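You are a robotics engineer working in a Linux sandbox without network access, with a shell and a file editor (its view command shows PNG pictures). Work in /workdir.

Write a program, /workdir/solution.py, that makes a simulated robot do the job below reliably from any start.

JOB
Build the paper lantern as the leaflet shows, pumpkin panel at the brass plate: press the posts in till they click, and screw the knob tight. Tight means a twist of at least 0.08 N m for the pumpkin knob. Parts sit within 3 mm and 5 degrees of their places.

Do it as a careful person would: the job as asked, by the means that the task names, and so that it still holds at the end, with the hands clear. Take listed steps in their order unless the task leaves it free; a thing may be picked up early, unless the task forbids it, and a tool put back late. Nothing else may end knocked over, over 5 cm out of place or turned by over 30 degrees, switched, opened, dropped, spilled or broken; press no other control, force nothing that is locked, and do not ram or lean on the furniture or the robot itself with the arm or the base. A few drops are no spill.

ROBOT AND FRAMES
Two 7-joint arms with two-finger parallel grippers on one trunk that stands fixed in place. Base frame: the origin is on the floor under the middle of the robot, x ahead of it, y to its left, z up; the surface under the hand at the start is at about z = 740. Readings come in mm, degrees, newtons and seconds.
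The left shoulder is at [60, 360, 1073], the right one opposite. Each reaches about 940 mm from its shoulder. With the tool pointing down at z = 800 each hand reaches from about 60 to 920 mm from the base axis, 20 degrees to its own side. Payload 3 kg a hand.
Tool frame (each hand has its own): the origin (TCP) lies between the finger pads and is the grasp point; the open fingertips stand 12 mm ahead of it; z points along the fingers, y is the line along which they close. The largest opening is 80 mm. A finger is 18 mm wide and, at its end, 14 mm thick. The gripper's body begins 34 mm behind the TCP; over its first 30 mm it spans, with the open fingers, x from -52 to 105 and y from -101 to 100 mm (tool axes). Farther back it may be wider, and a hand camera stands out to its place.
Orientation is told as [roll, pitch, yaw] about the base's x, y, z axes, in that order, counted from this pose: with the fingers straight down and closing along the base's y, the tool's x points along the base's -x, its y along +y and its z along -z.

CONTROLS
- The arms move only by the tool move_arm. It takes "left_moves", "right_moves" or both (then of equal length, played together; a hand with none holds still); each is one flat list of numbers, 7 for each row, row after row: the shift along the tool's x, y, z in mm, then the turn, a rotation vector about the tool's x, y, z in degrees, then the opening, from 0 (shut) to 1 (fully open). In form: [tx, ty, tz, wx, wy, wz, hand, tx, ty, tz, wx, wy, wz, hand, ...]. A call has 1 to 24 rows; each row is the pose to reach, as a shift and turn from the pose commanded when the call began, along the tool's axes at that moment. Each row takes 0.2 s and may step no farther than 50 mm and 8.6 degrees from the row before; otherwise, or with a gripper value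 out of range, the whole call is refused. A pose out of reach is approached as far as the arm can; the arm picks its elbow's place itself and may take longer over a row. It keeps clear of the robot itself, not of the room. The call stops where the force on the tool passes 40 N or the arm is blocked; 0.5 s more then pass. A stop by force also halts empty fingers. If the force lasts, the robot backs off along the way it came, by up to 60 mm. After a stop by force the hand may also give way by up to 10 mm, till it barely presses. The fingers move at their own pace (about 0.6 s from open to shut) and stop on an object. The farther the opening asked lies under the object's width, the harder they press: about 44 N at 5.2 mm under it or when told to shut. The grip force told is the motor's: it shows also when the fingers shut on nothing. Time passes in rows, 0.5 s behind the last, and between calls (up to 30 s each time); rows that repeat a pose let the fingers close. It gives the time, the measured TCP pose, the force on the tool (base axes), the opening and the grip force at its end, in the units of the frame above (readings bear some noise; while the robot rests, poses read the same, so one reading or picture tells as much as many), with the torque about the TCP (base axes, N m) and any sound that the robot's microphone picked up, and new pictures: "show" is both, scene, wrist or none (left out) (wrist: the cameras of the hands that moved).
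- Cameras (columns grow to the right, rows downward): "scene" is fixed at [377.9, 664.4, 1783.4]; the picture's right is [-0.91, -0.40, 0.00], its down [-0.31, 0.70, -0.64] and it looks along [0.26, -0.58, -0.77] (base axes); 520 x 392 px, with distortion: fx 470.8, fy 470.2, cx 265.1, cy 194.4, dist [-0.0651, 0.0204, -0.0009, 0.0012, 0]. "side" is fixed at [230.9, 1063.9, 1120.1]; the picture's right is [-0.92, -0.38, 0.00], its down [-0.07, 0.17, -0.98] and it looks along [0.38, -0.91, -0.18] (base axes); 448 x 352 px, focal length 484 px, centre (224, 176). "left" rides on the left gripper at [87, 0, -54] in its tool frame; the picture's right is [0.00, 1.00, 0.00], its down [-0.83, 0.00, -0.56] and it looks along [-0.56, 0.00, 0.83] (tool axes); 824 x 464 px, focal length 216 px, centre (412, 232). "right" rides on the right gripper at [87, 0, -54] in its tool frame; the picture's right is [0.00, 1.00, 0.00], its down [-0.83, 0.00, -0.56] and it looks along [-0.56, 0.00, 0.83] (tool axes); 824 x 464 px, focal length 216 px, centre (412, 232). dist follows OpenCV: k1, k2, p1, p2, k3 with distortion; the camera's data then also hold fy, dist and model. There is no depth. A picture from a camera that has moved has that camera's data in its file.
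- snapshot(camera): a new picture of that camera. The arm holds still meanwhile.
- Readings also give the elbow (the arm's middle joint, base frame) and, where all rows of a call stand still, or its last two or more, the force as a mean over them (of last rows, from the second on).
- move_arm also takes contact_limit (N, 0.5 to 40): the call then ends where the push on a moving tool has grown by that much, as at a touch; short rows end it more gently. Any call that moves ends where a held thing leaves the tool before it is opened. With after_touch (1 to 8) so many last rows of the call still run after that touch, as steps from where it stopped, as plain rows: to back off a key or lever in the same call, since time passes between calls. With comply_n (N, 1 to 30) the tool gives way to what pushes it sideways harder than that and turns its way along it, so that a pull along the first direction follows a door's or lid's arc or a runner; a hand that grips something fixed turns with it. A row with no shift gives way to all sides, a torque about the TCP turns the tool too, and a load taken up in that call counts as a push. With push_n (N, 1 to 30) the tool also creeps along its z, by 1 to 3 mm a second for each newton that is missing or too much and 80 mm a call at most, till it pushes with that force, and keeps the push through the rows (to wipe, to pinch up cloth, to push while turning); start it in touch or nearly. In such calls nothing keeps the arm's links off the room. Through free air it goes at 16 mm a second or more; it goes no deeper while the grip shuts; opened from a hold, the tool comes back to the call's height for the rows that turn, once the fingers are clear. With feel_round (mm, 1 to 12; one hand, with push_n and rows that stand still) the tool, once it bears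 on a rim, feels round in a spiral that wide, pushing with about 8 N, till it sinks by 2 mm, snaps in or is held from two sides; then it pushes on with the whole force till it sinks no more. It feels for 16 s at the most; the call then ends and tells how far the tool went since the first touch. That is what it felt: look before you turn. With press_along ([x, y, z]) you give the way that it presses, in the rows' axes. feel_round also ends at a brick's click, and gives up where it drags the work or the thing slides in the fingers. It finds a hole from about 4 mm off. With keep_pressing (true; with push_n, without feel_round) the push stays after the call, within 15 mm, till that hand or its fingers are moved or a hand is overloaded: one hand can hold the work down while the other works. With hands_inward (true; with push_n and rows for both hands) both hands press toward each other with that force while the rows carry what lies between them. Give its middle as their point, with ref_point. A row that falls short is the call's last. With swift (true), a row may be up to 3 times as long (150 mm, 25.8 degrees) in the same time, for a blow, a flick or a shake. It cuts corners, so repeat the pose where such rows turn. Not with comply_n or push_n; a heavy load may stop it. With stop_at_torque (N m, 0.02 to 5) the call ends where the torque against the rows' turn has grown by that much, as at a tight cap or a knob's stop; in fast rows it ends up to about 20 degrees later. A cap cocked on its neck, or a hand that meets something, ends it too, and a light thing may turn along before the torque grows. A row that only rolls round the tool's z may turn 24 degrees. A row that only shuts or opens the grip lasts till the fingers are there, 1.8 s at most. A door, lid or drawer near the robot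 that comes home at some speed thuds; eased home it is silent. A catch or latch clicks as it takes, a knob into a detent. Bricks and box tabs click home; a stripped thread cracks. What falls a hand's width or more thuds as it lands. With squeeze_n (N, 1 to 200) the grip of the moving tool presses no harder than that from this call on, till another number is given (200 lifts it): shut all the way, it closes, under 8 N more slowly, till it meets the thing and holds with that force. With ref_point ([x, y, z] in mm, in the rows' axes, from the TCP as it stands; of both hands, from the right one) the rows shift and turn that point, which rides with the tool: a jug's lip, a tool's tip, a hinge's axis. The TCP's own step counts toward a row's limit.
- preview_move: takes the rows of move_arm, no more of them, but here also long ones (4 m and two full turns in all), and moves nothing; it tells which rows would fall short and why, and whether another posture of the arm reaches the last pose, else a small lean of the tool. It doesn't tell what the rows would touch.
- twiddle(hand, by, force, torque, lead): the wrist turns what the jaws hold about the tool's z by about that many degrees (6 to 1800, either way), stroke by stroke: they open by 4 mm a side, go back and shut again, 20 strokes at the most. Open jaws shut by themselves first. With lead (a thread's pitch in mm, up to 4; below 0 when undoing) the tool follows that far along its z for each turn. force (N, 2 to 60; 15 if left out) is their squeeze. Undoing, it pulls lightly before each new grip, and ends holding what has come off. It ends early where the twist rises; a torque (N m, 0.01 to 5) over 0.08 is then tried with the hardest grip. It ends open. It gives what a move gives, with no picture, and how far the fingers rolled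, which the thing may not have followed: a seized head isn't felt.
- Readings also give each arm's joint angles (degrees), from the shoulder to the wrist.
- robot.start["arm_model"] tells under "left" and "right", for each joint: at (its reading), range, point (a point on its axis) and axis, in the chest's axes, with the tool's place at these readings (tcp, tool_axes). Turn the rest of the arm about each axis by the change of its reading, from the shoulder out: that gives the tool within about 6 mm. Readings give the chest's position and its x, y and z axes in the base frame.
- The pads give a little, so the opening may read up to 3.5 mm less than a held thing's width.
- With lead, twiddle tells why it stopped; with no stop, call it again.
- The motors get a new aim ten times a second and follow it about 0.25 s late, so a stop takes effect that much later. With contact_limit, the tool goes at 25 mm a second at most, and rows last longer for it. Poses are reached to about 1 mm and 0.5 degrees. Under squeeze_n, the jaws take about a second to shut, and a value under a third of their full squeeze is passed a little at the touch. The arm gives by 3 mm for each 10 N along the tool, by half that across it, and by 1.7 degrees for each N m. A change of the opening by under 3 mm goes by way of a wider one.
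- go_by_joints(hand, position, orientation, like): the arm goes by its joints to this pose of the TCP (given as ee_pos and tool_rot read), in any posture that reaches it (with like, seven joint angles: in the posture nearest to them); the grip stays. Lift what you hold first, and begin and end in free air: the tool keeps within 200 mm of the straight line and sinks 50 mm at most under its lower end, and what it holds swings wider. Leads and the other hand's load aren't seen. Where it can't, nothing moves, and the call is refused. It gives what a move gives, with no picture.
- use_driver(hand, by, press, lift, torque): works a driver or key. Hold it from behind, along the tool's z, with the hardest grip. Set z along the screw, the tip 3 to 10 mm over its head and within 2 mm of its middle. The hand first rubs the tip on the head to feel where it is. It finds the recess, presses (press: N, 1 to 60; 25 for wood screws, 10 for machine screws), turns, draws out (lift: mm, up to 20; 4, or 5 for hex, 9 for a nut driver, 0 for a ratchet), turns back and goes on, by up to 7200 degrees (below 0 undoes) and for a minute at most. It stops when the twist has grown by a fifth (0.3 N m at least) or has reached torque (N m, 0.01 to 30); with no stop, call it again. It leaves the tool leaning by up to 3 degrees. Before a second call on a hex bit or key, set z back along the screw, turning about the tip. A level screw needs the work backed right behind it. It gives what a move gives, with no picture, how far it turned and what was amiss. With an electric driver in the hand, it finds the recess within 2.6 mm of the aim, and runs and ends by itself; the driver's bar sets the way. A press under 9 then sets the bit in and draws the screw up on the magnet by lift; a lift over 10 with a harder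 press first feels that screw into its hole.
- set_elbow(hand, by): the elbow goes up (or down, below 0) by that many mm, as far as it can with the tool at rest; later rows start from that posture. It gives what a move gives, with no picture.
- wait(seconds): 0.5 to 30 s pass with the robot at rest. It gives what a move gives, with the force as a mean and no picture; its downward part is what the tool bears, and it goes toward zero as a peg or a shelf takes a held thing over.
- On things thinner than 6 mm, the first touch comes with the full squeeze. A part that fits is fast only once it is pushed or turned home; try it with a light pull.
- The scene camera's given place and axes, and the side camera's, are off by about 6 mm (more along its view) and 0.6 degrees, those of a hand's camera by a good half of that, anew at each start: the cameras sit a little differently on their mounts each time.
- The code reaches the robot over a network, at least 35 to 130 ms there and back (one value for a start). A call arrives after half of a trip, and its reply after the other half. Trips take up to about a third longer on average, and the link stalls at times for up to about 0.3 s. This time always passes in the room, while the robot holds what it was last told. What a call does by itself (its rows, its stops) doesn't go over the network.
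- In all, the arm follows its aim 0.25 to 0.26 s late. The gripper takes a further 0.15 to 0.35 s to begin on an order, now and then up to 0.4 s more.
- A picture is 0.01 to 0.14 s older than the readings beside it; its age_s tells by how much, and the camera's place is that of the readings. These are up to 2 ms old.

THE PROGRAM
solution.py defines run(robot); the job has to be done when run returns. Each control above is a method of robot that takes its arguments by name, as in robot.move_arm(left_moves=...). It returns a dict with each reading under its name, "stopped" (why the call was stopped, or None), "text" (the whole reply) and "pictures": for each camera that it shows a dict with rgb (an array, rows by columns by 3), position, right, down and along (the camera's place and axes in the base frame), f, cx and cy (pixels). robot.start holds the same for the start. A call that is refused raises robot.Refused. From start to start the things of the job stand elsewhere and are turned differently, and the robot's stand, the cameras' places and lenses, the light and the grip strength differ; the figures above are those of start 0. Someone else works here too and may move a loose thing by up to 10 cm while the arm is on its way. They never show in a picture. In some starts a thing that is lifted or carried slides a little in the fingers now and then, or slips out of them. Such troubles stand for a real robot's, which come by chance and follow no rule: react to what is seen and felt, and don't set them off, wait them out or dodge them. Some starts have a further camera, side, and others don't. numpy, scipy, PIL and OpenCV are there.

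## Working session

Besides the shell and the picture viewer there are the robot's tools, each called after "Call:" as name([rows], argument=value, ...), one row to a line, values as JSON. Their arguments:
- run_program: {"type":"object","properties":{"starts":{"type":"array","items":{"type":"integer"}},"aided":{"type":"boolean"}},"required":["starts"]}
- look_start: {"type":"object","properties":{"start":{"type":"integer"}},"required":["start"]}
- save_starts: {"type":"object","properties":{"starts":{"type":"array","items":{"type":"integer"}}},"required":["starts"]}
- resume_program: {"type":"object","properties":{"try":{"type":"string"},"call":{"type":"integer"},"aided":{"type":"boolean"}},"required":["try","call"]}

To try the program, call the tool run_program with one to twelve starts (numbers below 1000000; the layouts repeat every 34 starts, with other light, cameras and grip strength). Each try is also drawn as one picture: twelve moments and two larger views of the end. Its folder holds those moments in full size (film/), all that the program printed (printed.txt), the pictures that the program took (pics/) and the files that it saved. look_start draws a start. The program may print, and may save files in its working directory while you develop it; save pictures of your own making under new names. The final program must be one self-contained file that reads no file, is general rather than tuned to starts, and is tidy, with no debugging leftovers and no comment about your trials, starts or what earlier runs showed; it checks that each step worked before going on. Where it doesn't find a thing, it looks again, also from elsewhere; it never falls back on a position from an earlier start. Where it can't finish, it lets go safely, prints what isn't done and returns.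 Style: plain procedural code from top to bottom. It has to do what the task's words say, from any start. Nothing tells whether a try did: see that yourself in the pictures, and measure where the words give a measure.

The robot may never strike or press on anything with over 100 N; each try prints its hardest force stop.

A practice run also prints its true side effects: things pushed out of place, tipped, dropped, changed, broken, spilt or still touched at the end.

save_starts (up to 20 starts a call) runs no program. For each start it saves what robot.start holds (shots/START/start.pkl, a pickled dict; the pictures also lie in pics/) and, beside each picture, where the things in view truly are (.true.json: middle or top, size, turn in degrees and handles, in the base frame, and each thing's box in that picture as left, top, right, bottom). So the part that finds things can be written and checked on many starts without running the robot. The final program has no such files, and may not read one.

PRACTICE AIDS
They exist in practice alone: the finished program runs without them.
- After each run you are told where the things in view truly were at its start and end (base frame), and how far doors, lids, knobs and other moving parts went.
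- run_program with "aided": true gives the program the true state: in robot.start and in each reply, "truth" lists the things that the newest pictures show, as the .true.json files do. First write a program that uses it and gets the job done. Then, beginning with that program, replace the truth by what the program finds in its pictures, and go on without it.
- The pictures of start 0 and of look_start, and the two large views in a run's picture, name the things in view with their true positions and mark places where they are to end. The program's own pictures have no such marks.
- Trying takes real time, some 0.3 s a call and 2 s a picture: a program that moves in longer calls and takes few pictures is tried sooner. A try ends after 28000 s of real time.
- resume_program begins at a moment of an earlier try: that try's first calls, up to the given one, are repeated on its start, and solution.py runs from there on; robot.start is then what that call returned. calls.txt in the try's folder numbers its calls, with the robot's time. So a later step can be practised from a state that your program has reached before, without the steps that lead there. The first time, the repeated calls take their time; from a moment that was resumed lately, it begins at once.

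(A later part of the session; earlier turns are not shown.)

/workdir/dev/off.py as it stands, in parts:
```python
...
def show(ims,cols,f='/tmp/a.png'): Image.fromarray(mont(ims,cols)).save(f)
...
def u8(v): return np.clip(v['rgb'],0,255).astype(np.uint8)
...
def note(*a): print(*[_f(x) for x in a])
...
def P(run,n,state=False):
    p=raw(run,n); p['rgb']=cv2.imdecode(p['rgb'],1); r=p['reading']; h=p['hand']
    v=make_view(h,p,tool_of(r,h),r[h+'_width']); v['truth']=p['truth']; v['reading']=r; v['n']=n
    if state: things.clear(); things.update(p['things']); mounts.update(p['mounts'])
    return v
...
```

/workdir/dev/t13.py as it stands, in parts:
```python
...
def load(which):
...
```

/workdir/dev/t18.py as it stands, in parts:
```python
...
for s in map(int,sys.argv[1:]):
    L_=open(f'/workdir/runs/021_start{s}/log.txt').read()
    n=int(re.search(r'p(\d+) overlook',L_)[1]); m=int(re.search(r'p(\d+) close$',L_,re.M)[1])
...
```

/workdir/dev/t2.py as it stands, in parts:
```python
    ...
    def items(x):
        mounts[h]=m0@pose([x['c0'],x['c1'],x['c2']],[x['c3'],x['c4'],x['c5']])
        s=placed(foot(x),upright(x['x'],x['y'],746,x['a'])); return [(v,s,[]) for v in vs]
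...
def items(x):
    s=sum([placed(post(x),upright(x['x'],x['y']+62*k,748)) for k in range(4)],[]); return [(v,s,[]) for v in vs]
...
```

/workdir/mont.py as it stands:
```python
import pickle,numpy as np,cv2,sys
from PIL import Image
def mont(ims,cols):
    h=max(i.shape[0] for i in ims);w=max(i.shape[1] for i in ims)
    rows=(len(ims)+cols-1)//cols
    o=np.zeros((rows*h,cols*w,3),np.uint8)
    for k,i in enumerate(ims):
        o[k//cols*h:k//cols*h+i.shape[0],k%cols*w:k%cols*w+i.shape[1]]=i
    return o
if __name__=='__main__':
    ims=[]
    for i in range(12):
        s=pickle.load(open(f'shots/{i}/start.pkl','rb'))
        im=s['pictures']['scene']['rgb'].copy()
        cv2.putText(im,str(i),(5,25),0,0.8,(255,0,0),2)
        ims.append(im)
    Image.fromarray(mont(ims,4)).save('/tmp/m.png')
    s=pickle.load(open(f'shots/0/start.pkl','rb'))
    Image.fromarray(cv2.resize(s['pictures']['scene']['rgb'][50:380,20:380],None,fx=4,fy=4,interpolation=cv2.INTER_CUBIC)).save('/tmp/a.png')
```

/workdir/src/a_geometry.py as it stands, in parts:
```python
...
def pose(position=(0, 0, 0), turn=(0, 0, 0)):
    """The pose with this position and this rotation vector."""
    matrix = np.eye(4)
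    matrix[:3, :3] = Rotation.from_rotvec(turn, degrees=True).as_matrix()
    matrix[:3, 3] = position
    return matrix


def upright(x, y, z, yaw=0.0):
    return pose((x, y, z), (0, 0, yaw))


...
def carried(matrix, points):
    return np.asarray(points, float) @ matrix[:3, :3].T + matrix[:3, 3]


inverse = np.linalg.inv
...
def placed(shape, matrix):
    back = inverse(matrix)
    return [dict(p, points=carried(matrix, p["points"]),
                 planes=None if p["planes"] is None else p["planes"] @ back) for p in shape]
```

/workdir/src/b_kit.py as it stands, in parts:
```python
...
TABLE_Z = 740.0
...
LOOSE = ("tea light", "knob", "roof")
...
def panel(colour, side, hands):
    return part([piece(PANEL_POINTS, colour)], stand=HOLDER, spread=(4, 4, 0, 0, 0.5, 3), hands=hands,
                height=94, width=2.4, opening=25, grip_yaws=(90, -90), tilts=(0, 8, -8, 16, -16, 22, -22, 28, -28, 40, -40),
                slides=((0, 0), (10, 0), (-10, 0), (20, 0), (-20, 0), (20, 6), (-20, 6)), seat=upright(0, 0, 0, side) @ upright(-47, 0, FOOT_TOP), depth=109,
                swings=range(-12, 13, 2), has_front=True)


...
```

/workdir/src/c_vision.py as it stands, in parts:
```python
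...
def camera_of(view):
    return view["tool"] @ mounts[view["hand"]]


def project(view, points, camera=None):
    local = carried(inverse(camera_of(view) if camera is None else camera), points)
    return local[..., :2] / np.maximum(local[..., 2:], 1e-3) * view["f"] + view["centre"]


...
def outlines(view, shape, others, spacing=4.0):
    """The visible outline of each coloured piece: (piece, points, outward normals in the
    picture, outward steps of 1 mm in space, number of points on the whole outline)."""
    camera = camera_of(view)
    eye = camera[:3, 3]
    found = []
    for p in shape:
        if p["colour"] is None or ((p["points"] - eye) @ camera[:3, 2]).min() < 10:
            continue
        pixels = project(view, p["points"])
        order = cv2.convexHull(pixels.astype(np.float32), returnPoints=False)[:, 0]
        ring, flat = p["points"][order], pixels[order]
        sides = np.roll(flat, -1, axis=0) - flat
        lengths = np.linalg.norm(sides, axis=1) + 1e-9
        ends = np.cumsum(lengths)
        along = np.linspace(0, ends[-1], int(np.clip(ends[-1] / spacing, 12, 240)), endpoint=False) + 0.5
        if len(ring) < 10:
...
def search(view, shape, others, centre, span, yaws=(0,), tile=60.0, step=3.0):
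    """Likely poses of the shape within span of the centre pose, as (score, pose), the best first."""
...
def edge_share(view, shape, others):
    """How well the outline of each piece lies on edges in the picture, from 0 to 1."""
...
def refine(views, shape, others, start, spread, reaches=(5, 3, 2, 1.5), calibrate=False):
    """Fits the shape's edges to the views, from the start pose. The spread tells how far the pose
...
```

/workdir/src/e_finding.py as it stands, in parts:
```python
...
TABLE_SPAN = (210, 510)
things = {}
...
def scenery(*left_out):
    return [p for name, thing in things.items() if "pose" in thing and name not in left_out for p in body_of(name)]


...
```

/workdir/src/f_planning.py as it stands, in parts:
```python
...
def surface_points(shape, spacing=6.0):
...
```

```bash
cd /workdir/dev; grep -h " end \| over \|overlook\|close$" ../runs/021_start0/log.txt | cut -c1-120; python - <<'EOF'
from off import *
import re
ims=[]
for s in (0,3,5,8,10,13):
    L_=open(f'/workdir/runs/021_start{s}/log.txt').read()
    ns=[int(m)+1 for m in re.findall(r'p(\d+) over corner',L_)]
    for n in ns[:2]:
        v=P((21,s),n); im=(255*(u8(v)/255.)**.7).astype(np.uint8)[40:400,200:620].copy(); cv2.putText(im,f'{s}:{n}',(5,20),0,0.7,(255,0,0),2); ims.append(im)
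show(ims,4)
EOF
```

```text
280s c173 p52 overlook
347s c224 p66 close
347s c224 p66 end battery tea light [578.00 17.00 759.00] 0 [740.00 777.00]
347s c224 p66 end pumpkin lantern panel [845.00 165.00 800.00] 0 [746.00 854.00]
347s c224 p66 end bat lantern panel [845.00 -305.00 800.00] 0 [746.00 854.00]
347s c224 p66 end leaf lantern panel [845.00 295.00 800.00] 0 [746.00 854.00]
347s c224 p66 end acorn lantern panel [845.00 -175.00 800.00] 0 [746.00 854.00]
347s c224 p66 end lantern roof [735.00 -305.00 771.00] 0 [746.00 797.00]
347s c224 p66 end corner post [688.00 67.00 771.00] 90 [762.00 780.00]
347s c224 p66 end corner post [619.00 31.00 755.00] 90 [746.00 764.00]
347s c224 p66 end corner post [772.00 189.00 773.00] 92 [760.00 785.00]
347s c224 p66 end corner post [732.00 141.00 761.00] 96 [745.00 777.00]
347s c224 p66 end pumpkin knob [719.00 -38.00 776.00] 0 [762.00 790.00]
347s c224 p66 end lantern foot [721.00 18.00 757.00] 0 [746.00 768.00]
347s c224 p66 end lantern project board [760.00 -5.00 754.00] 0 [740.00 768.00]
347s c224 p66 over corner post [688.00 67.00 771.00]
350s c227 p67 over corner post [619.00 31.00 755.00]
352s c230 p68 over corner post [772.00 189.00 773.00]
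355s c233 p69 over corner post [732.00 141.00 761.00]
```

View /tmp/a.png

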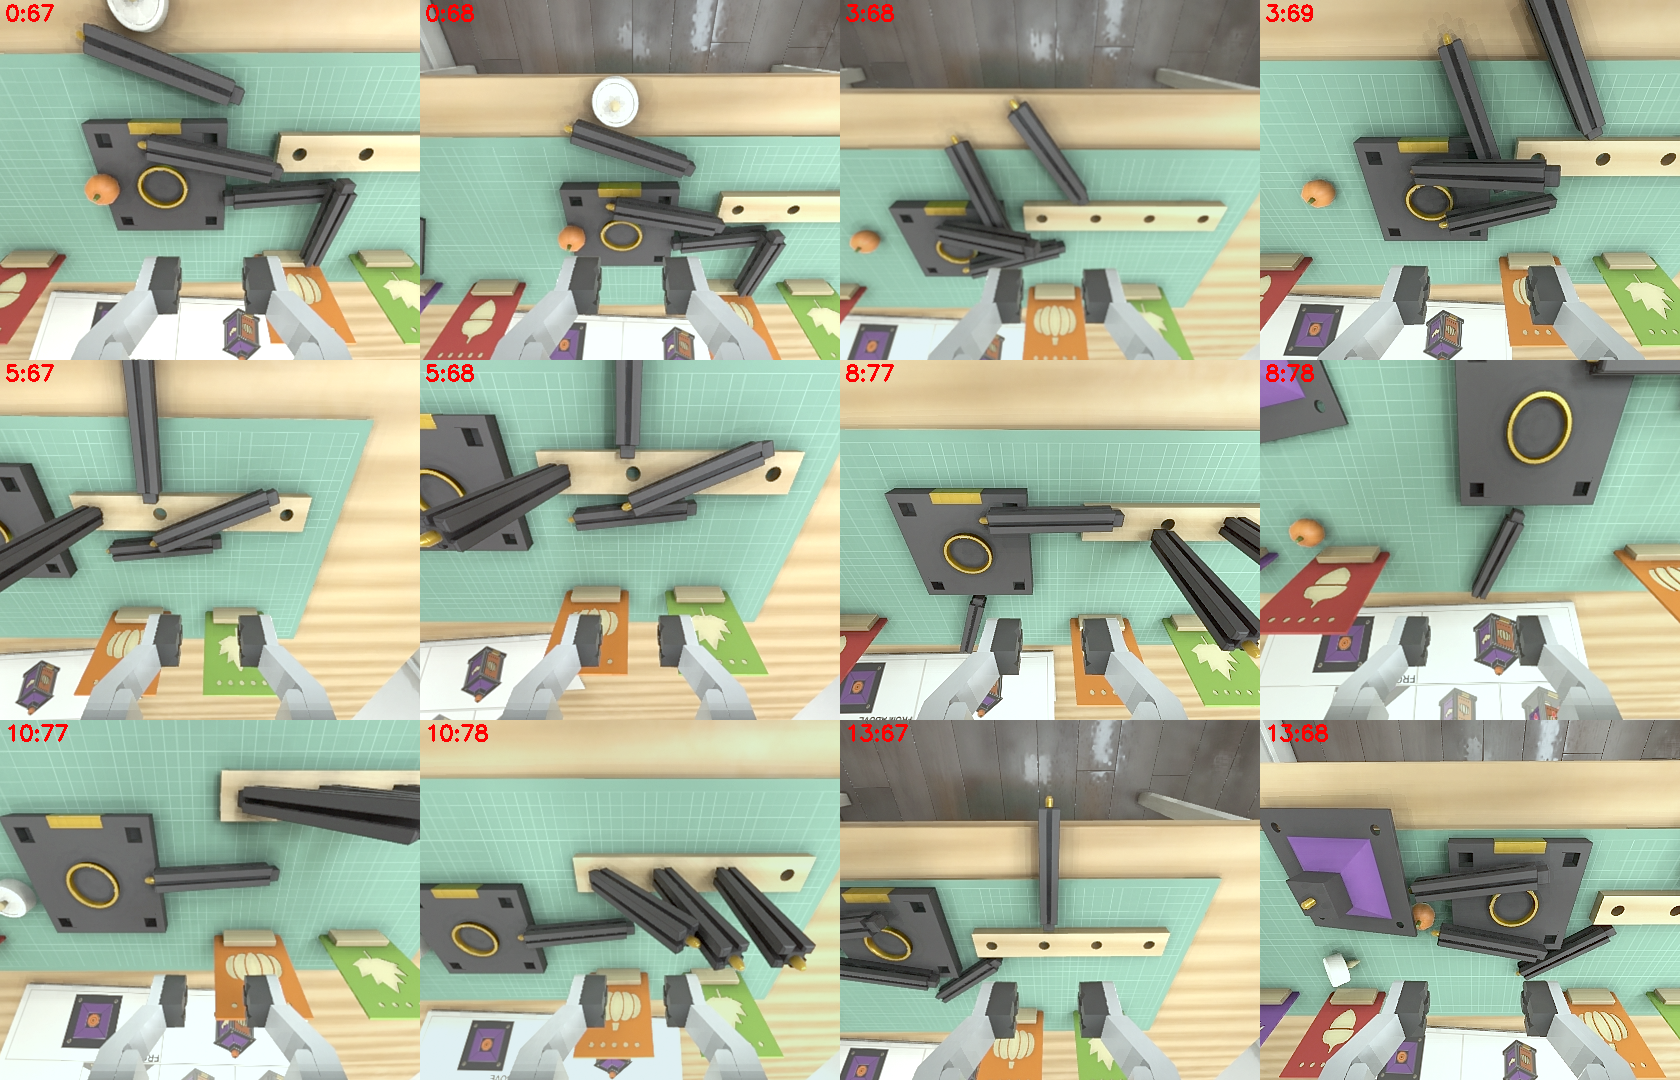

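```bash
cd /workdir/dev; python - <<'EOF'
from off import *
import re
s=pickle.load(open('/workdir/shots/0/start.pkl','rb'))
for h in ('left','right'):
    m=s['arm_model'][h]; print(h, m if not isinstance(m,dict) else {k:v for k,v in m.items()})
ims=[]
for s in (1,9,14):
    L_=open(f'/workdir/runs/021_start{s}/log.txt').read()
    print(s, re.findall(r'end (\w+ lantern panel.*)',L_))
    ns=[int(m)+1 for m in re.findall(r'p(\d+) over \w+ lantern panel',L_)]
    for n in ns[:4]:
        v=P((21,s),n); im=(255*(u8(v)/255.)**.7).astype(np.uint8)[40:400,200:620].copy(); cv2.putText(im,f'{s}:{n}',(5,20),0,0.7,(255,0,0),2); ims.append(im)
show(ims,4)
EOF
```

```text
left {'at': [-38.92, -20.66, -3.53, 144.04, -1.49, 56.59, -41.4], 'range': [[-164.0, 164.0], [-99.0, 99.0], [-164.0, 164.0], [6.0, 174.0], [-164.0, 164.0], [-33.0, 179.0], [-209.0, 119.0]], 'point': [[60.0, 360.0, 0.0], [60.0, 360.0, 0.0], [-26.8, 289.9, 295.7], [30.0, 342.3, 324.7], [303.1, 585.9, 182.1], [303.1, 585.9, 182.1], [369.1, 644.1, 75.1]], 'axis': [[0.0, 0.0, -1.0], [-0.6282, 0.778, 0.0], [0.2745, 0.2217, -0.9357], [-0.6718, 0.7404, -0.0217], [-0.6262, -0.552, 0.5506], [-0.6613, 0.7502, 0.0], [0.0, -0.0001, 1.0]], 'slides': [False, False, False, False, False, False, False], 'tcp': [369.1, 644.1, -24.9], 'tool_axes': [[-1.0, 0.0001, 0.0], [0.0001, 1.0, 0.0001], [0.0, 0.0001, -1.0]]}
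right {'at': [4.73, 8.32, 4.99, 120.93, -0.93, 50.78, 10.28], 'range': [[-164.0, 164.0], [-99.0, 99.0], [-164.0, 164.0], [6.0, 174.0], [-164.0, 164.0], [-33.0, 179.0], [-209.0, 119.0]], 'point': [[60.0, -360.0, 0.0], [60.0, -360.0, 0.0], [105.6, -356.2, 312.7], [186.0, -342.4, 300.8], [530.4, -281.4, 121.9], [530.4, -281.4, 121.9], [617.0, -265.8, 14.9]], 'axis': [[0.0, 0.0, 1.0], [-0.0824, 0.9966, 0.0], [0.1443, 0.0119, 0.9895], [-0.1679, 0.9857, 0.0126], [0.7624, 0.138, -0.6323], [-0.178, 0.984, 0.0], [0.0001, 0.0001, -1.0]], 'slides': [False, False, False, False, False, False, False], 'tcp': [617.0, -265.8, -85.1], 'tool_axes': [[-1.0, 0.0004, -0.0001], [0.0004, 1.0, 0.0001], [0.0001, 0.0001, -1.0]]}
1 ['pumpkin lantern panel [679.00 148.00 801.00] 42 [745.00 856.00]', 'bat lantern panel [802.00 -127.00 769.00] 90 [768.00 771.00]', 'leaf lantern panel [706.00 250.00 754.00] 83 [746.00 762.00]', 'acorn lantern panel [719.00 -72.00 747.00] 90 [746.00 749.00]']
9 ['pumpkin lantern panel [770.00 51.00 769.00] 91 [767.00 771.00]', 'bat lantern panel [663.00 -155.00 786.00] 90 [746.00 826.00]', 'leaf lantern panel [715.00 40.00 760.00] 83 [746.00 775.00]', 'acorn lantern panel [759.00 -237.00 761.00] 88 [746.00 777.00]']
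14 ['pumpkin lantern panel [689.00 146.00 760.00] 90 [758.00 763.00]', 'bat lantern panel [805.00 -172.00 770.00] 85 [746.00 794.00]', 'leaf lantern panel [724.00 103.00 756.00] 90 [746.00 766.00]', 'acorn lantern panel [733.00 2.00 803.00] 42 [762.00 844.00]']
```

View /tmp/a.png

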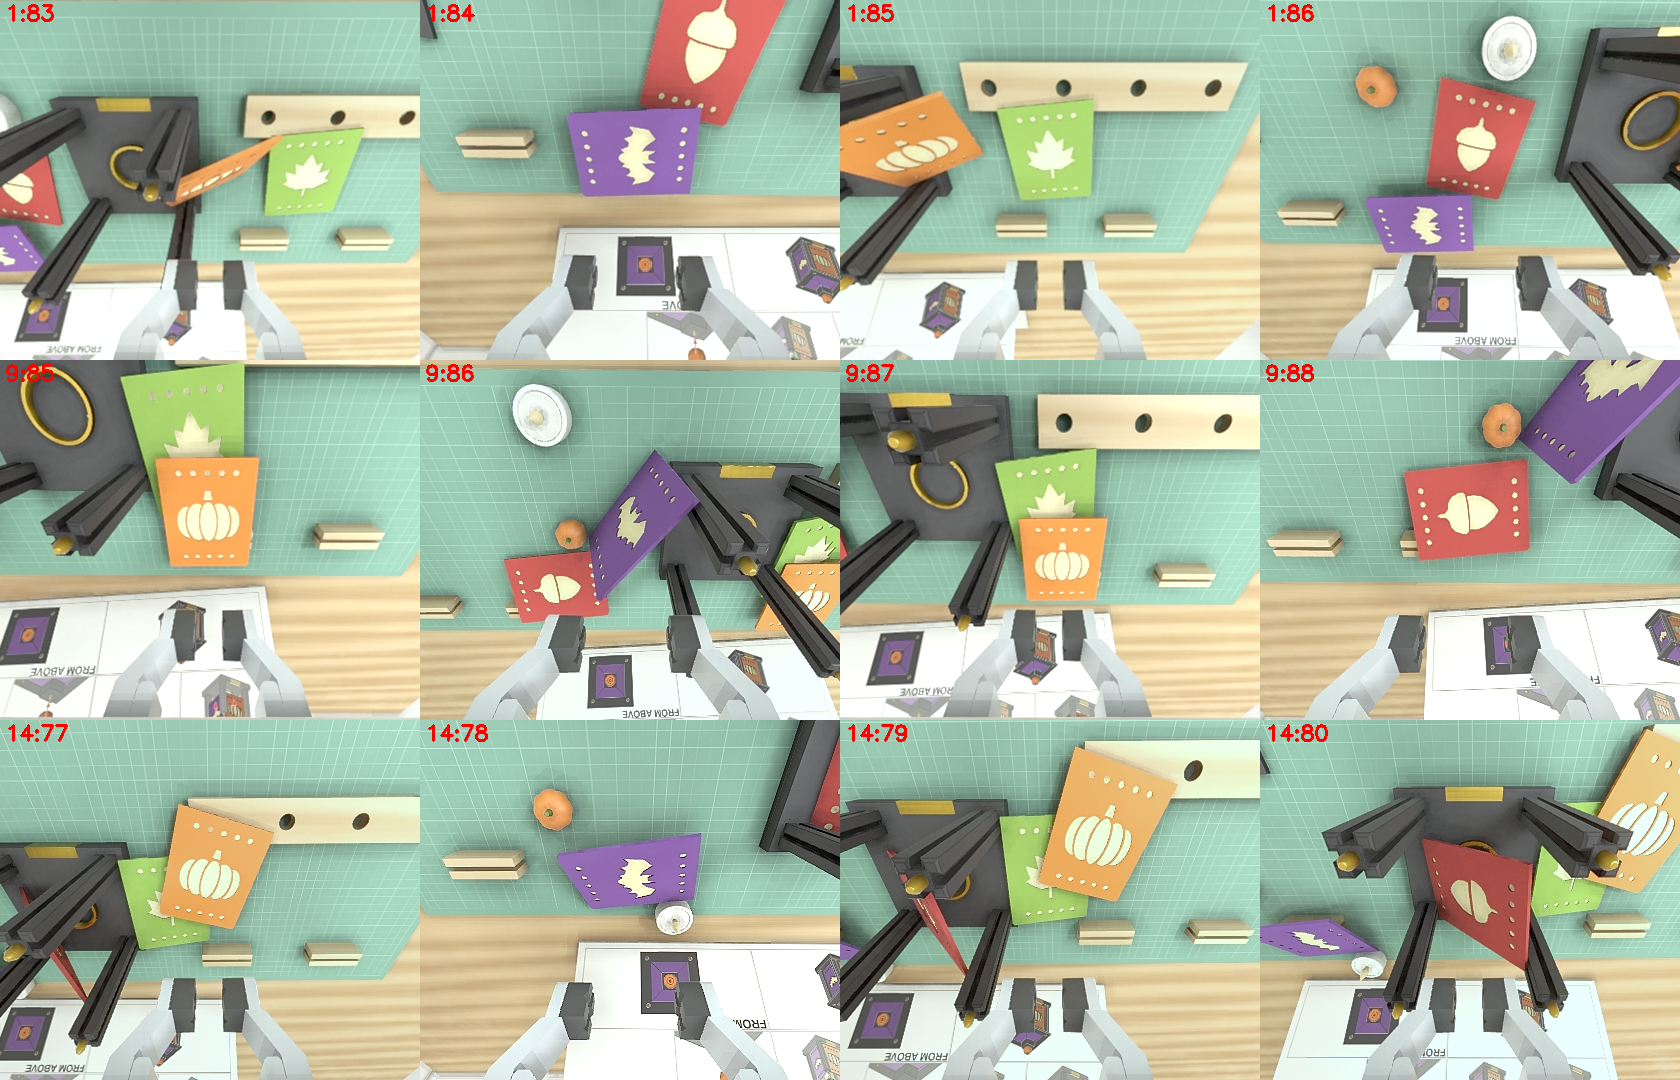

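```bash
cd /workdir/dev; cp -r ../src src_v2; cat > fallen.py <<'EOF'
def evidence(view, colour, others):
    """A map of the picture: 1 where the colour shows unaccounted for, 0 where other pieces stand, else -1."""
    votes = np.where(view["masks"][colour], 1, -1).astype(np.float32)
    for p in others + view["fingers"]:
        if carried(inverse(camera_of(view)), p["points"])[:, 2].min() > 10:
            outline = cv2.convexHull(project(view, p["points"]).round().astype(np.int32))
            cover = cv2.dilate(cv2.fillConvexPoly(np.zeros(votes.shape, np.uint8), outline, 1), np.ones((5, 5))) > 0
            votes[cover] = 0 if p["colour"] in (colour, None) else votes[cover].clip(min=0)
    return cv2.GaussianBlur(votes, (0, 0), 1.0)


def votes_for(points, views, colour, others):
    """How far the views speak for a piece of this colour being at each point, from -1 to 1."""
    key, total = "evidence " + colour, 0.0
    for view in views:
        if key not in view:
            view[key] = evidence(view, colour, others)
        total = total + map_coordinates(view[key], np.moveaxis(project(view, points), -1, 0)[::-1], order=1)
    return total / len(views)


def settle(views, shape, others, places, turns, scatter):
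    """Scatters the poses less and less, keeping those that cover the shape's colours best and have
    its x the most level. Returns the score and the pose of the best."""
    chance = np.random.default_rng(0)
    marks = [surface_points([p], 14.0) for p in shape]
    marks = [points + 0.1 * (points.mean(axis=0) - points) for points in marks]
    for scale in np.geomspace(scatter, 0.5, 16):
        picks = chance.integers(len(places), size=3000)
        places = places[picks] + chance.normal(0, scale / 2, (3000, 3))
        turns = turns[picks] * Rotation.from_rotvec(chance.normal(0, scale, (3000, 3)) * (1, 1, 2), degrees=True)
        axes = turns.as_matrix().swapaxes(1, 2)
        scores = -0.05 * abs(axes[:, 0, 2])
        for p, points, weight in zip(shape, marks, (1.0, 0.3)):
            scores += weight * votes_for(places[:, None] + points @ axes, views, p["colour"], others).mean(axis=1)
        best = np.argsort(-scores)[:150]
        places, turns = places[best], turns[best]
    return scores.max(), pose(places[0], turns[0].as_rotvec(degrees=True))


def rough_pose(name, views):
    thing = things[name]
    others, middle = scenery(name, "stands"), pose((0, 0, thing["shape"][0]["points"][:, 2].max() / 2))
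    shape = placed(thing["shape"], inverse(middle))
    grid = np.mgrid[-TABLE_SPAN[0]:TABLE_SPAN[0]:6, -TABLE_SPAN[1]:TABLE_SPAN[1]:6, 0:130:6].reshape(3, -1).T
    grid = carried(things["mat"]["pose"], grid)
    places = grid[np.argsort(-votes_for(grid, views, shape[0]["colour"], others))[:300]].repeat(10, axis=0)
    score, rough = settle(views, shape, others, places, Rotation.random(len(places), random_state=0), 15)
    out = []
    for flip in (0, 180):
        sc, w = settle(views, shape, others, rough[None, :3, 3], Rotation.from_matrix((rough @ pose(turn=(flip, 0, 0)))[None, :3, :3]), 6)
        w, share = refine(views, shape, scenery(name), w, (3, 3, 3, 3, 3, 10))
        es = np.mean([edge_share(v, placed(shape, w), scenery(name)) for v in views])
        out.append((sc + es, w @ inverse(middle), sc, share, es))
    note("  ", name, score, [o[2:] for o in out])
    return max(out, key=lambda o: o[0])[1]
EOF
cat > t19.py <<'EOF'
from off import *
import re,time
exec(open('fallen.py').read())
for s in map(int,sys.argv[1:]):
    L_=open(f'/workdir/runs/021_start{s}/log.txt').read()
    n=int(re.search(r'p(\d+) overlook',L_)[1]); m=int(re.search(r'p(\d+) close$',L_,re.M)[1])
    views=[P((21,s),k,state=True) for k in range(n+1,m+1)]
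    truth={(t['name'],tuple(t['centre'])):t for v in views for t in v['truth']}
    lost=[k for k in things if 'pose' not in things[k]]
    print('==',s,lost,len(views))
    if 'roof' in lost:
        T=[t for t in truth.values() if 'roof' in t['name']][0]; things['roof']['pose']=upright(*T['centre'][:2],T['centre'][2]-25.5,T['yaw'])
    for name in [k for k in lost if k not in LOOSE]:
        t=time.time()
        for v in views:
            for k in [k for k in v if k.startswith('evidence')]: del v[k]
        w=rough_pose(name,views)
        pts=np.vstack([p['points'] for p in things[name]['shape']]); c=carried(w,(0,0,pts[:,2].max()/2))
        key={'post':'post'}.get(name.split()[0],name.split()[0]+' lantern')
        T=min((t for t in truth.values() if key in t['name']),key=lambda t:np.linalg.norm(c-t['centre']))
        print('   ->',name,'err',(c-T['centre']).round(1),'tilt',round(np.degrees(np.arccos(w[2,2]))),T['tilt'],T['centre'],'xz',w[2,0].round(2),round(time.time()-t),flush=True)
        things[name]['pose']=w
EOF
(timeout 550 python -u t19.py 0 3 5 8 10 > /tmp/o1 2>&1 &  timeout 550 python -u t19.py 13 16 17 1 9 14 > /tmp/o2 2>&1; wait); cat /tmp/o1 /tmp/o2 | cut -c1-160
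```

```text
== 0 ['post 1', 'post 2', 'post 3', 'post 4', 'tea light', 'roof', 'knob'] 14
   post 1 0.91 [[0.91 0.47 0.26] [0.68 0.60 0.49]]
   -> post 1 err [ 0.  -0.1  0.5] tilt 96 96 [732.0, 141.0, 761.0] xz -0.01 10
   post 2 0.70 [[0.70 0.77 0.62] [0.62 0.43 0.33]]
   -> post 2 err [19.8 -1.1 -0.7] tilt 92 92 [772.0, 189.0, 773.0] xz -0.13 9
   post 3 0.71 [[0.71 0.88 0.58] [0.60 0.31 0.23]]
   -> post 3 err [0.3 0.9 0.9] tilt 90 90 [619.0, 31.0, 755.0] xz -0.01 8
   post 4 0.53 [[0.54 0.04 0.03] [0.51 0.06 0.02]]
   -> post 4 err [-104.4  105.6  -20.6] tilt 95 90 [619.0, 31.0, 755.0] xz -0.0 8
== 3 ['post 1', 'post 2', 'post 3', 'post 4', 'tea light', 'roof', 'knob'] 14
   post 1 0.58 [[0.58 0.67 0.58] [0.29 0.29 0.24]]
   -> post 1 err [-0.3  6.5 -3.3] tilt 74 75 [696.0, 16.0, 769.0] xz 0.03 9
   post 2 0.56 [[0.56 0.05 0.03] [0.54 0.07 0.05]]
   -> post 2 err [-90.2 -58.6 -15.4] tilt 48 90 [565.0, 61.0, 755.0] xz -0.06 8
   post 3 0.66 [[0.66 0.78 0.53] [0.43 0.56 0.28]]
   -> post 3 err [0.1 0.  0.5] tilt 90 90 [565.0, 61.0, 755.0] xz -0.01 8
   post 4 0.62 [[0.62 0.03 0.02] [0.50 0.03 0.01]]
   -> post 4 err [-109.7   38.4   37.9] tilt 104 90 [565.0, 61.0, 755.0] xz -0.02 8
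== 5 ['post 1', 'post 2', 'post 3', 'post 4', 'tea light', 'roof', 'knob'] 14
   post 1 0.70 [[0.70 0.72 0.70] [0.61 0.58 0.50]]
   -> post 1 err [ 0.1 -0.   0.3] tilt 90 90 [729.0, 159.0, 755.0] xz -0.02 8
   post 2 0.64 [[0.64 0.86 0.70] [0.35 0.70 0.54]]
   -> post 2 err [-0.5  1.  -0.2] tilt 87 87 [692.0, 210.0, 770.0] xz 0.13 8
   post 3 0.55 [[0.56 0.09 0.05] [0.53 0.09 0.03]]
   -> post 3 err [-95.2 -64.8 -27.1] tilt 94 98 [613.0, 158.0, 756.0] xz 0.07 8
   post 4 0.64 [[0.64 0.85 0.56] [0.44 0.58 0.30]]
   -> post 4 err [ 0.  -0.1  0.7] tilt 97 98 [613.0, 158.0, 756.0] xz -0.01 8
== 8 ['post 1', 'post 2', 'post 4', 'tea light', 'roof'] 14
   post 1 0.83 [[0.83 0.66 0.39] [0.77 0.88 0.66]]
   -> post 1 err [-1.4  0.8  0.2] tilt 90 90 [851.0, -14.0, 755.0] xz -0.02 9
   post 2 0.65 [[0.65 0.84 0.67] [0.33 0.55 0.45]]
   -> post 2 err [0.4 0.5 0.6] tilt 87 87 [678.0, 98.0, 770.0] xz -0.0 9
   post 4 0.56 [[0.56 0.10 0.05] [0.53 0.09 0.03]]
   -> post 4 err [-149.7   34.   -27.1] tilt 90 87 [678.0, 98.0, 770.0] xz 0.02 8
== 10 ['post 1', 'post 2', 'post 4', 'tea light', 'roof', 'knob'] 14
   post 1 0.86 [[0.86 0.78 0.71] [0.52 0.69 0.56]]
   -> post 1 err [ 0.3  3.2 -0.8] tilt 82 81 [707.0, 123.0, 763.0] xz -0.03 8
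   post 2 0.57 [[0.57 0.09 0.06] [0.53 0.08 0.03]]
   -> post 2 err [-162.6  -52.5  -67. ] tilt 89 37 [640.0, 185.0, 806.0] xz -0.01 8
   post 4 0.59 [[0.59 0.07 0.03] [0.48 0.10 0.06]]
   -> post 4 err [-155.7   28.4  -75.7] tilt 76 37 [640.0, 185.0, 806.0] xz 0.0 7
== 13 ['post 1', 'post 2', 'post 3', 'post 4', 'tea light', 'roof', 'knob'] 14
   post 1 0.74 [[0.74 0.86 0.72] [0.57 0.72 0.43]]
   -> post 1 err [-0.2  0.5 -0.6] tilt 90 90 [754.0, 4.0, 755.0] xz 0.0 10
   post 2 0.55 [[0.60 0.19 0.19] [0.52 0.10 0.05]]
   -> post 2 err [-78.3 -44.6 -38. ] tilt 57 97 [598.0, 118.0, 754.0] xz -0.03 9
   post 3 0.65 [[0.65 0.89 0.61] [0.42 0.65 0.28]]
   -> post 3 err [ 0.5 -0.2 -1. ] tilt 97 97 [598.0, 118.0, 754.0] xz -0.0 8
   post 4 0.58 [[0.60 0.06 0.01] [0.46 0.05 0.01]]
   -> post 4 err [-105.7   46.8  -12.2] tilt 82 97 [598.0, 118.0, 754.0] xz -0.0 8
== 16 ['post 1', 'post 2', 'post 3', 'post 4', 'tea light', 'roof', 'knob'] 14
   post 1 0.62 [[0.62 0.53 0.62] [0.34 0.52 0.53]]
   -> post 1 err [-0.2 -2.  -5.3] tilt 66 72 [677.0, 96.0, 783.0] xz -0.11 9
   post 2 0.54 [[0.54 0.05 0.03] [0.50 0.05 0.03]]
   -> post 2 err [-151.2   83.2  -66.9] tilt 75 72 [677.0, 96.0, 783.0] xz -0.02 8
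   post 3 0.62 [[0.63 0.02 0.00] [0.50 0.04 0.01]]
   -> post 3 err [-193.3  161.9  -20.6] tilt 115 72 [677.0, 96.0, 783.0] xz -0.0 8
   post 4 0.62 [[0.62 0.08 0.03] [0.50 0.06 0.05]]
   -> post 4 err [-166.1    3.   -76.7] tilt 78 72 [678.0, 66.0, 774.0] xz -0.01 9
== 17 ['post 1', 'post 2', 'post 4', 'tea light', 'roof', 'knob'] 14
   post 1 0.91 [[0.91 0.85 0.79] [0.55 0.55 0.48]]
   -> post 1 err [-0.3  0.8  0.2] tilt 88 88 [653.0, 75.0, 769.0] xz -0.01 9
   post 2 0.56 [[0.56 0.13 0.08] [0.53 0.07 0.03]]
   -> post 2 err [-108.4  -33.6  -16.3] tilt 90 90 [587.0, 107.0, 755.0] xz 0.02 8
   post 4 0.48 [[0.48 0.62 0.42] [0.28 0.41 0.33]]
   -> post 4 err [ 0.7 -1.6  0.5] tilt 79 100 [716.0, -127.0, 765.0] xz 0.11 9
== 1 ['acorn panel', 'leaf panel', 'bat panel', 'pumpkin panel', 'knob'] 14
   acorn panel 0.36 [[0.36 0.19 0.26] [0.32 0.19 0.26]]
   -> acorn panel err [ -2.2 -18.8 -14.6] tilt 95 90 [719.0, -72.0, 747.0] xz 0.56 11
   leaf panel 0.42 [[0.42 0.13 0.16] [0.39 0.16 0.21]]
   -> leaf panel err [-24.8   7.5 -15. ] tilt 61 83 [706.0, 250.0, 754.0] xz 0.56 11
   bat panel 0.49 [[0.49 0.22 0.25] [0.49 0.22 0.27]]
   -> bat panel err [-15.9  -6.9 -17. ] tilt 131 90 [802.0, -127.0, 769.0] xz 0.67 11
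   pumpkin panel 0.31 [[0.33 0.31 0.37] [0.32 0.30 0.36]]
   -> pumpkin panel err [ 8.4 -5.2 -7.3] tilt 78 42 [679.0, 148.0, 801.0] xz -0.58 11
== 9 ['acorn panel', 'leaf panel', 'bat panel', 'pumpkin panel', 'knob'] 14
   acorn panel 0.56 [[0.56 0.23 0.36] [0.55 0.30 0.31]]
   -> acorn panel err [35.8 -6.2 -0.6] tilt 126 88 [759.0, -237.0, 761.0] xz 0.58 10
   leaf panel 0.53 [[0.53 0.23 0.28] [0.51 0.14 0.18]]
   -> leaf panel err [-33.8 -21.6   0.2] tilt 54 83 [715.0, 40.0, 760.0] xz -0.4 11
   bat panel 0.40 [[0.40 0.92 0.75] [0.40 0.88 0.74]]
   -> bat panel err [-0.4  0.1  0.6] tilt 90 90 [663.0, -155.0, 786.0] xz 0.28 11
   pumpkin panel 0.43 [[0.43 0.25 0.24] [0.42 0.17 0.18]]
   -> pumpkin panel err [-28.2  -2.9 -14.9] tilt 148 91 [770.0, 51.0, 769.0] xz 0.53 11
== 14 ['acorn panel', 'leaf panel', 'bat panel', 'pumpkin panel', 'knob'] 14
   acorn panel 0.51 [[0.51 0.83 0.66] [0.49 0.86 0.72]]
   -> acorn panel err [-0.5 -0.3 -0.2] tilt 43 42 [733.0, 2.0, 803.0] xz -0.69 11
   leaf panel 0.43 [[0.43 0.15 0.14] [0.43 0.16 0.12]]
   -> leaf panel err [ 43.   -7.8 -11.5] tilt 143 90 [724.0, 103.0, 756.0] xz 0.55 11
   bat panel 0.42 [[0.42 0.37 0.42] [0.42 0.48 0.47]]
   -> bat panel err [-4.3  1.1 -6.7] tilt 84 85 [805.0, -172.0, 770.0] xz 0.79 11
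   pumpkin panel 0.25 [[0.25 0.19 0.25] [0.23 0.16 0.15]]
   -> pumpkin panel err [ 51.5 -21.6 -28.3] tilt 139 90 [689.0, 146.0, 760.0] xz 0.59 11
```

```bash
cd /workdir/dev; python - <<'EOF'
s=open('fallen.py').read()
s=s.replace('''    for p in others + view["fingers"]:
        if carried(inverse(camera_of(view)), p["points"])[:, 2].min() > 10:''','''    camera = camera_of(view)
    rays = np.dstack([(np.indices(votes.shape).T.swapaxes(0, 1)[..., ::-1] - view["centre"]) / view["f"], np.ones(votes.shape)]) @ camera[:3, :3].T
    ground = camera[:3, 3] + rays * (TABLE_Z - camera[2, 3]) / np.minimum(rays[..., 2:], -1e-3)
    votes[(abs(ground - things["mat"]["pose"][:3, 3])[..., :2] > TABLE_SPAN).any(axis=2)] = 0
    for p in others + view["fingers"]:
        if carried(inverse(camera), p["points"])[:, 2].min() > 10:''')
s=s.replace('''    marks = [surface_points([p], 14.0) for p in shape]
    marks = [points + 0.1 * (points.mean(axis=0) - points) for points in marks]
''','''    frame = np.array([v for v in itertools.product(np.linspace(-1, 1, 5), repeat=3) if sum(np.abs(v) == 1) > 1])
    marks = [p["points"].min(axis=0) + np.ptp(p["points"], axis=0) * (0.5 + 0.45 * frame) for p in shape]
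''')
s=s.replace("scores = -0.05 * abs(axes[:, 0, 2])","scores = 0").replace(" * (1, 1, 2)","")
open('fallen.py','w').write(s)
EOF
(timeout 550 python -u t19.py 0 3 5 8 10 16 > /tmp/o1 2>&1 &  timeout 550 python -u t19.py 13 17 1 9 14 > /tmp/o2 2>&1; wait); cat /tmp/o1 /tmp/o2 | paste -sd' ' | sed 's/ ==/\n==/g; s/    \(post\|acorn\|leaf\|bat\|pump\)/\n \1/g' | cut -c1-170
```

```text
== 0 ['post 1', 'post 2', 'post 3', 'post 4', 'tea light', 'roof', 'knob'] 14
 post 1 0.80 [[0.80 0.25 0.18] [0.64 0.23 0.16]]    -> post 1 err [-11.2  -0.6   3.4] tilt 95 96 [732.0, 141.0, 761.0] xz 0.93 10
 post 2 0.61 [[0.61 0.88 0.58] [0.48 0.76 0.39]]    -> post 2 err [0.3 0.9 0.9] tilt 90 90 [619.0, 31.0, 755.0] xz 1.0 10
 post 3 0.54 [[0.54 0.37 0.33] [0.50 0.32 0.18]]    -> post 3 err [ 28.7  -1.1 -11.2] tilt 106 92 [772.0, 189.0, 773.0] xz -0.94 10
 post 4 0.32 [[0.32 0.36 0.35] [0.17 0.44 0.31]]    -> post 4 err [  0.9 -48.4  -9.1] tilt 102 96 [732.0, 141.0, 761.0] xz 0.79 10
== 3 ['post 1', 'post 2', 'post 3', 'post 4', 'tea light', 'roof', 'knob'] 14
 post 1 0.55 [[0.55 0.53 0.45] [0.45 0.36 0.24]]    -> post 1 err [-0.1  4.4 -3.1] tilt 99 104 [601.0, -10.0, 766.0] xz -0.93 9
 post 2 0.62 [[0.62 0.78 0.52] [0.45 0.52 0.25]]    -> post 2 err [0.2 0.  0.5] tilt 90 90 [565.0, 61.0, 755.0] xz -1.0 9
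 post 3 0.52 [[0.52 0.81 0.74] [0.18 0.64 0.57]]    -> post 3 err [-0.3  0.1 -1. ] tilt 75 75 [696.0, 16.0, 769.0] xz -0.02 10
 post 4 0.28 [[0.28 0.51 0.45] [0.04 0.28 0.25]]    -> post 4 err [-0.5  1.3 -2.2] tilt 110 112 [636.0, -11.0, 792.0] xz 0.74 10
== 5 ['post 1', 'post 2', 'post 3', 'post 4', 'tea light', 'roof', 'knob'] 14
 post 1 0.64 [[0.64 0.68 0.68] [0.61 0.46 0.41]]    -> post 1 err [ 0.  -0.1  2.2] tilt 91 90 [729.0, 159.0, 755.0] xz 0.94 10
 post 2 0.62 [[0.62 0.57 0.48] [0.44 0.45 0.23]]    -> post 2 err [ 0.3 -0.2 -3.2] tilt 94 98 [613.0, 158.0, 756.0] xz 0.41 10
 post 3 0.51 [[0.51 0.87 0.71] [0.23 0.76 0.54]]    -> post 3 err [-0.5  1.  -0.2] tilt 87 87 [692.0, 210.0, 770.0] xz -0.99 10
 post 4 0.47 [[0.47 0.94 0.89] [0.26 0.95 0.93]]    -> post 4 err [-0.3  0.  -0.2] tilt 15 15 [690.0, 83.0, 813.0] xz -0.26 10
== 8 ['post 1', 'post 2', 'post 4', 'tea light', 'roof'] 14
 post 1 0.70 [[0.70 0.57 0.35] [0.67 0.88 0.66]]    -> post 1 err [-1.4  0.8  0.3] tilt 90 90 [851.0, -14.0, 755.0] xz -0.02 10
 post 2 0.52 [[0.52 0.84 0.67] [0.20 0.68 0.43]]    -> post 2 err [0.4 0.5 0.6] tilt 87 87 [678.0, 98.0, 770.0] xz 1.0 12
 post 4 0.49 [[0.49 0.89 0.76] [0.30 0.84 0.60]]    -> post 4 err [-0.1  0.5  0.1] tilt 0 0 [700.0, 203.0, 822.0] xz -0.0 10
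== 10 ['post 1', 'post 2', 'post 4', 'tea light', 'roof', 'knob'] 14
 post 1 0.69 [[0.69 0.67 0.63] [0.39 0.63 0.53]]    -> post 1 err [ 0.3  4.5 -1. ] tilt 82 81 [707.0, 123.0, 763.0] xz -0.97 11
 post 2 0.56 [[0.56 0.74 0.72] [0.32 0.46 0.34]]    -> post 2 err [ 0.3 -0.5  0.5] tilt 37 37 [640.0, 185.0, 806.0] xz 0.01 10
 post 4 0.25 [[0.25 0.24 0.12] [0.24 0.23 0.09]]    -> post 4 err [-143.6  -64.   -65.3] tilt 89 37 [640.0, 185.0, 806.0] xz 0.99 10
== 16 ['post 1', 'post 2', 'post 3', 'post 4', 'tea light', 'roof', 'knob'] 14
 post 1 0.53 [[0.53 0.73 0.73] [0.27 0.61 0.51]]    -> post 1 err [-0.7  0.5 -0.3] tilt 72 72 [677.0, 96.0, 783.0] xz -0.05 11
 post 2 0.37 [[0.37 0.54 0.62] [0.06 0.27 0.21]]    -> post 2 err [28.1 -6.6  5.3] tilt 78 72 [678.0, 66.0, 774.0] xz -0.68 10
 post 3 0.37 [[0.37 0.35 0.30] [0.20 0.22 0.16]]    -> post 3 err [10.4 29.3  3.8] tilt 87 90 [756.0, -42.0, 771.0] xz 0.89 10
 post 4 0.18 [[0.18 0.26 0.11] [0.14 0.32 0.19]]    -> post 4 err [  95.  -274.2    6.4] tilt 157 90 [756.0, -42.0, 771.0] xz 0.38 10
== 13 ['post 1', 'post 2', 'post 3', 'post 4', 'tea light', 'roof', 'knob'] 14
 post 1 0.66 [[0.66 0.86 0.72] [0.57 0.72 0.42]]    -> post 1 err [-0.2  0.5 -0.6] tilt 90 90 [754.0, 4.0, 755.0] xz 1.0 10
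 post 2 0.62 [[0.62 0.62 0.36] [0.41 0.51 0.22]]    -> post 2 err [ 0.8 -0.2 -4.8] tilt 97 97 [598.0, 118.0, 754.0] xz 0.87 10
 post 3 0.35 [[0.35 0.25 0.17] [0.30 0.15 0.11]]    -> post 3 err [ 18.6 -24.7 -58.2] tilt 148 98 [649.0, -103.0, 774.0] xz 0.05 11
 post 4 0.20 [[0.20 0.23 0.11] [0.15 0.28 0.14]]    -> post 4 err [ 21.6 -49.5 -14.4] tilt 89 98 [649.0, -103.0, 774.0] xz -0.68 10
== 17 ['post 1', 'post 2', 'post 4', 'tea light', 'roof', 'knob'] 14
 post 1 0.69 [[0.69 0.85 0.79] [0.36 0.72 0.57]]    -> post 1 err [-0.3  0.8  0.2] tilt 88 88 [653.0, 75.0, 769.0] xz -1.0 10
 post 2 0.43 [[0.43 0.55 0.41] [0.26 0.53 0.56]]    -> post 2 err [ 0.2 -2.   1.1] tilt 78 100 [716.0, -127.0, 765.0] xz 0.11 10
 post 4 0.46 [[0.46 0.94 0.69] [0.40 0.83 0.51]]    -> post 4 err [-0.5  0.6  0.3] tilt 90 90 [587.0, 107.0, 755.0] xz 0.01 10
== 1 ['acorn panel', 'leaf panel', 'bat panel', 'pumpkin panel', 'knob'] 14
 acorn panel 0.60 [[0.60 0.96 0.95] [0.60 0.94 0.93]]    -> acorn panel err [-0.2  0.   0.2] tilt 90 90 [719.0, -72.0, 747.0] xz -1.0 6
 leaf panel 0.65 [[0.65 0.92 0.83] [0.65 0.90 0.81]]    -> leaf panel err [-0.2 -0.3 -0.2] tilt 83 83 [706.0, 250.0, 754.0] xz -0.99 5
 bat panel 0.68 [[0.68 0.98 0.96] [0.68 0.99 0.97]]    -> bat panel err [ 0.6 -0.2  0.7] tilt 90 90 [802.0, -127.0, 769.0] xz 1.0 5
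 pumpkin panel 0.31 [[0.31 0.22 0.25] [0.31 0.19 0.25]]    -> pumpkin panel err [ -4.  -45.2 -24.5] tilt 136 42 [679.0, 148.0, 801.0] xz -0.33 6
== 9 ['acorn panel', 'leaf panel', 'bat panel', 'pumpkin panel', 'knob'] 14
 acorn panel 0.72 [[0.73 0.96 0.95] [0.73 0.97 0.95]]    -> acorn panel err [-0.4  0.3 -0.1] tilt 88 88 [759.0, -237.0, 761.0] xz -0.95 6
 leaf panel 0.48 [[0.48 0.22 0.29] [0.48 0.19 0.28]]    -> leaf panel err [-17.7 -21.8 -24.7] tilt 139 83 [715.0, 40.0, 760.0] xz 0.48 6
 bat panel 0.51 [[0.51 0.89 0.74] [0.51 0.93 0.75]]    -> bat panel err [-0.4  0.1  0.6] tilt 90 90 [663.0, -155.0, 786.0] xz -0.28 5
 pumpkin panel 0.62 [[0.62 0.96 0.90] [0.62 0.99 0.90]]    -> pumpkin panel err [ 0.4 -0.2  1. ] tilt 90 91 [770.0, 51.0, 769.0] xz 1.0 5
== 14 ['acorn panel', 'leaf panel', 'bat panel', 'pumpkin panel', 'knob'] 14
 acorn panel 0.60 [[0.60 0.84 0.71] [0.60 0.83 0.68]]    -> acorn panel err [-0.8 -0.5 -0. ] tilt 43 42 [733.0, 2.0, 803.0] xz -0.68 5
 leaf panel 0.40 [[0.40 0.16 0.19] [0.40 0.18 0.19]]    -> leaf panel err [  9.3 -35.  -14.2] tilt 39 90 [724.0, 103.0, 756.0] xz -0.35 5
 bat panel 0.58 [[0.58 1.00 0.88] [0.58 0.97 0.87]]    -> bat panel err [-0.2  0.2 -0. ] tilt 85 85 [805.0, -172.0, 770.0] xz -0.89 6
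 pumpkin panel 0.48 [[0.48 0.93 0.88] [0.48 0.95 0.88]]    -> pumpkin panel err [-0.3 -0.2  0.6] tilt 90 90 [689.0, 146.0, 760.0] xz 1.0 7
```

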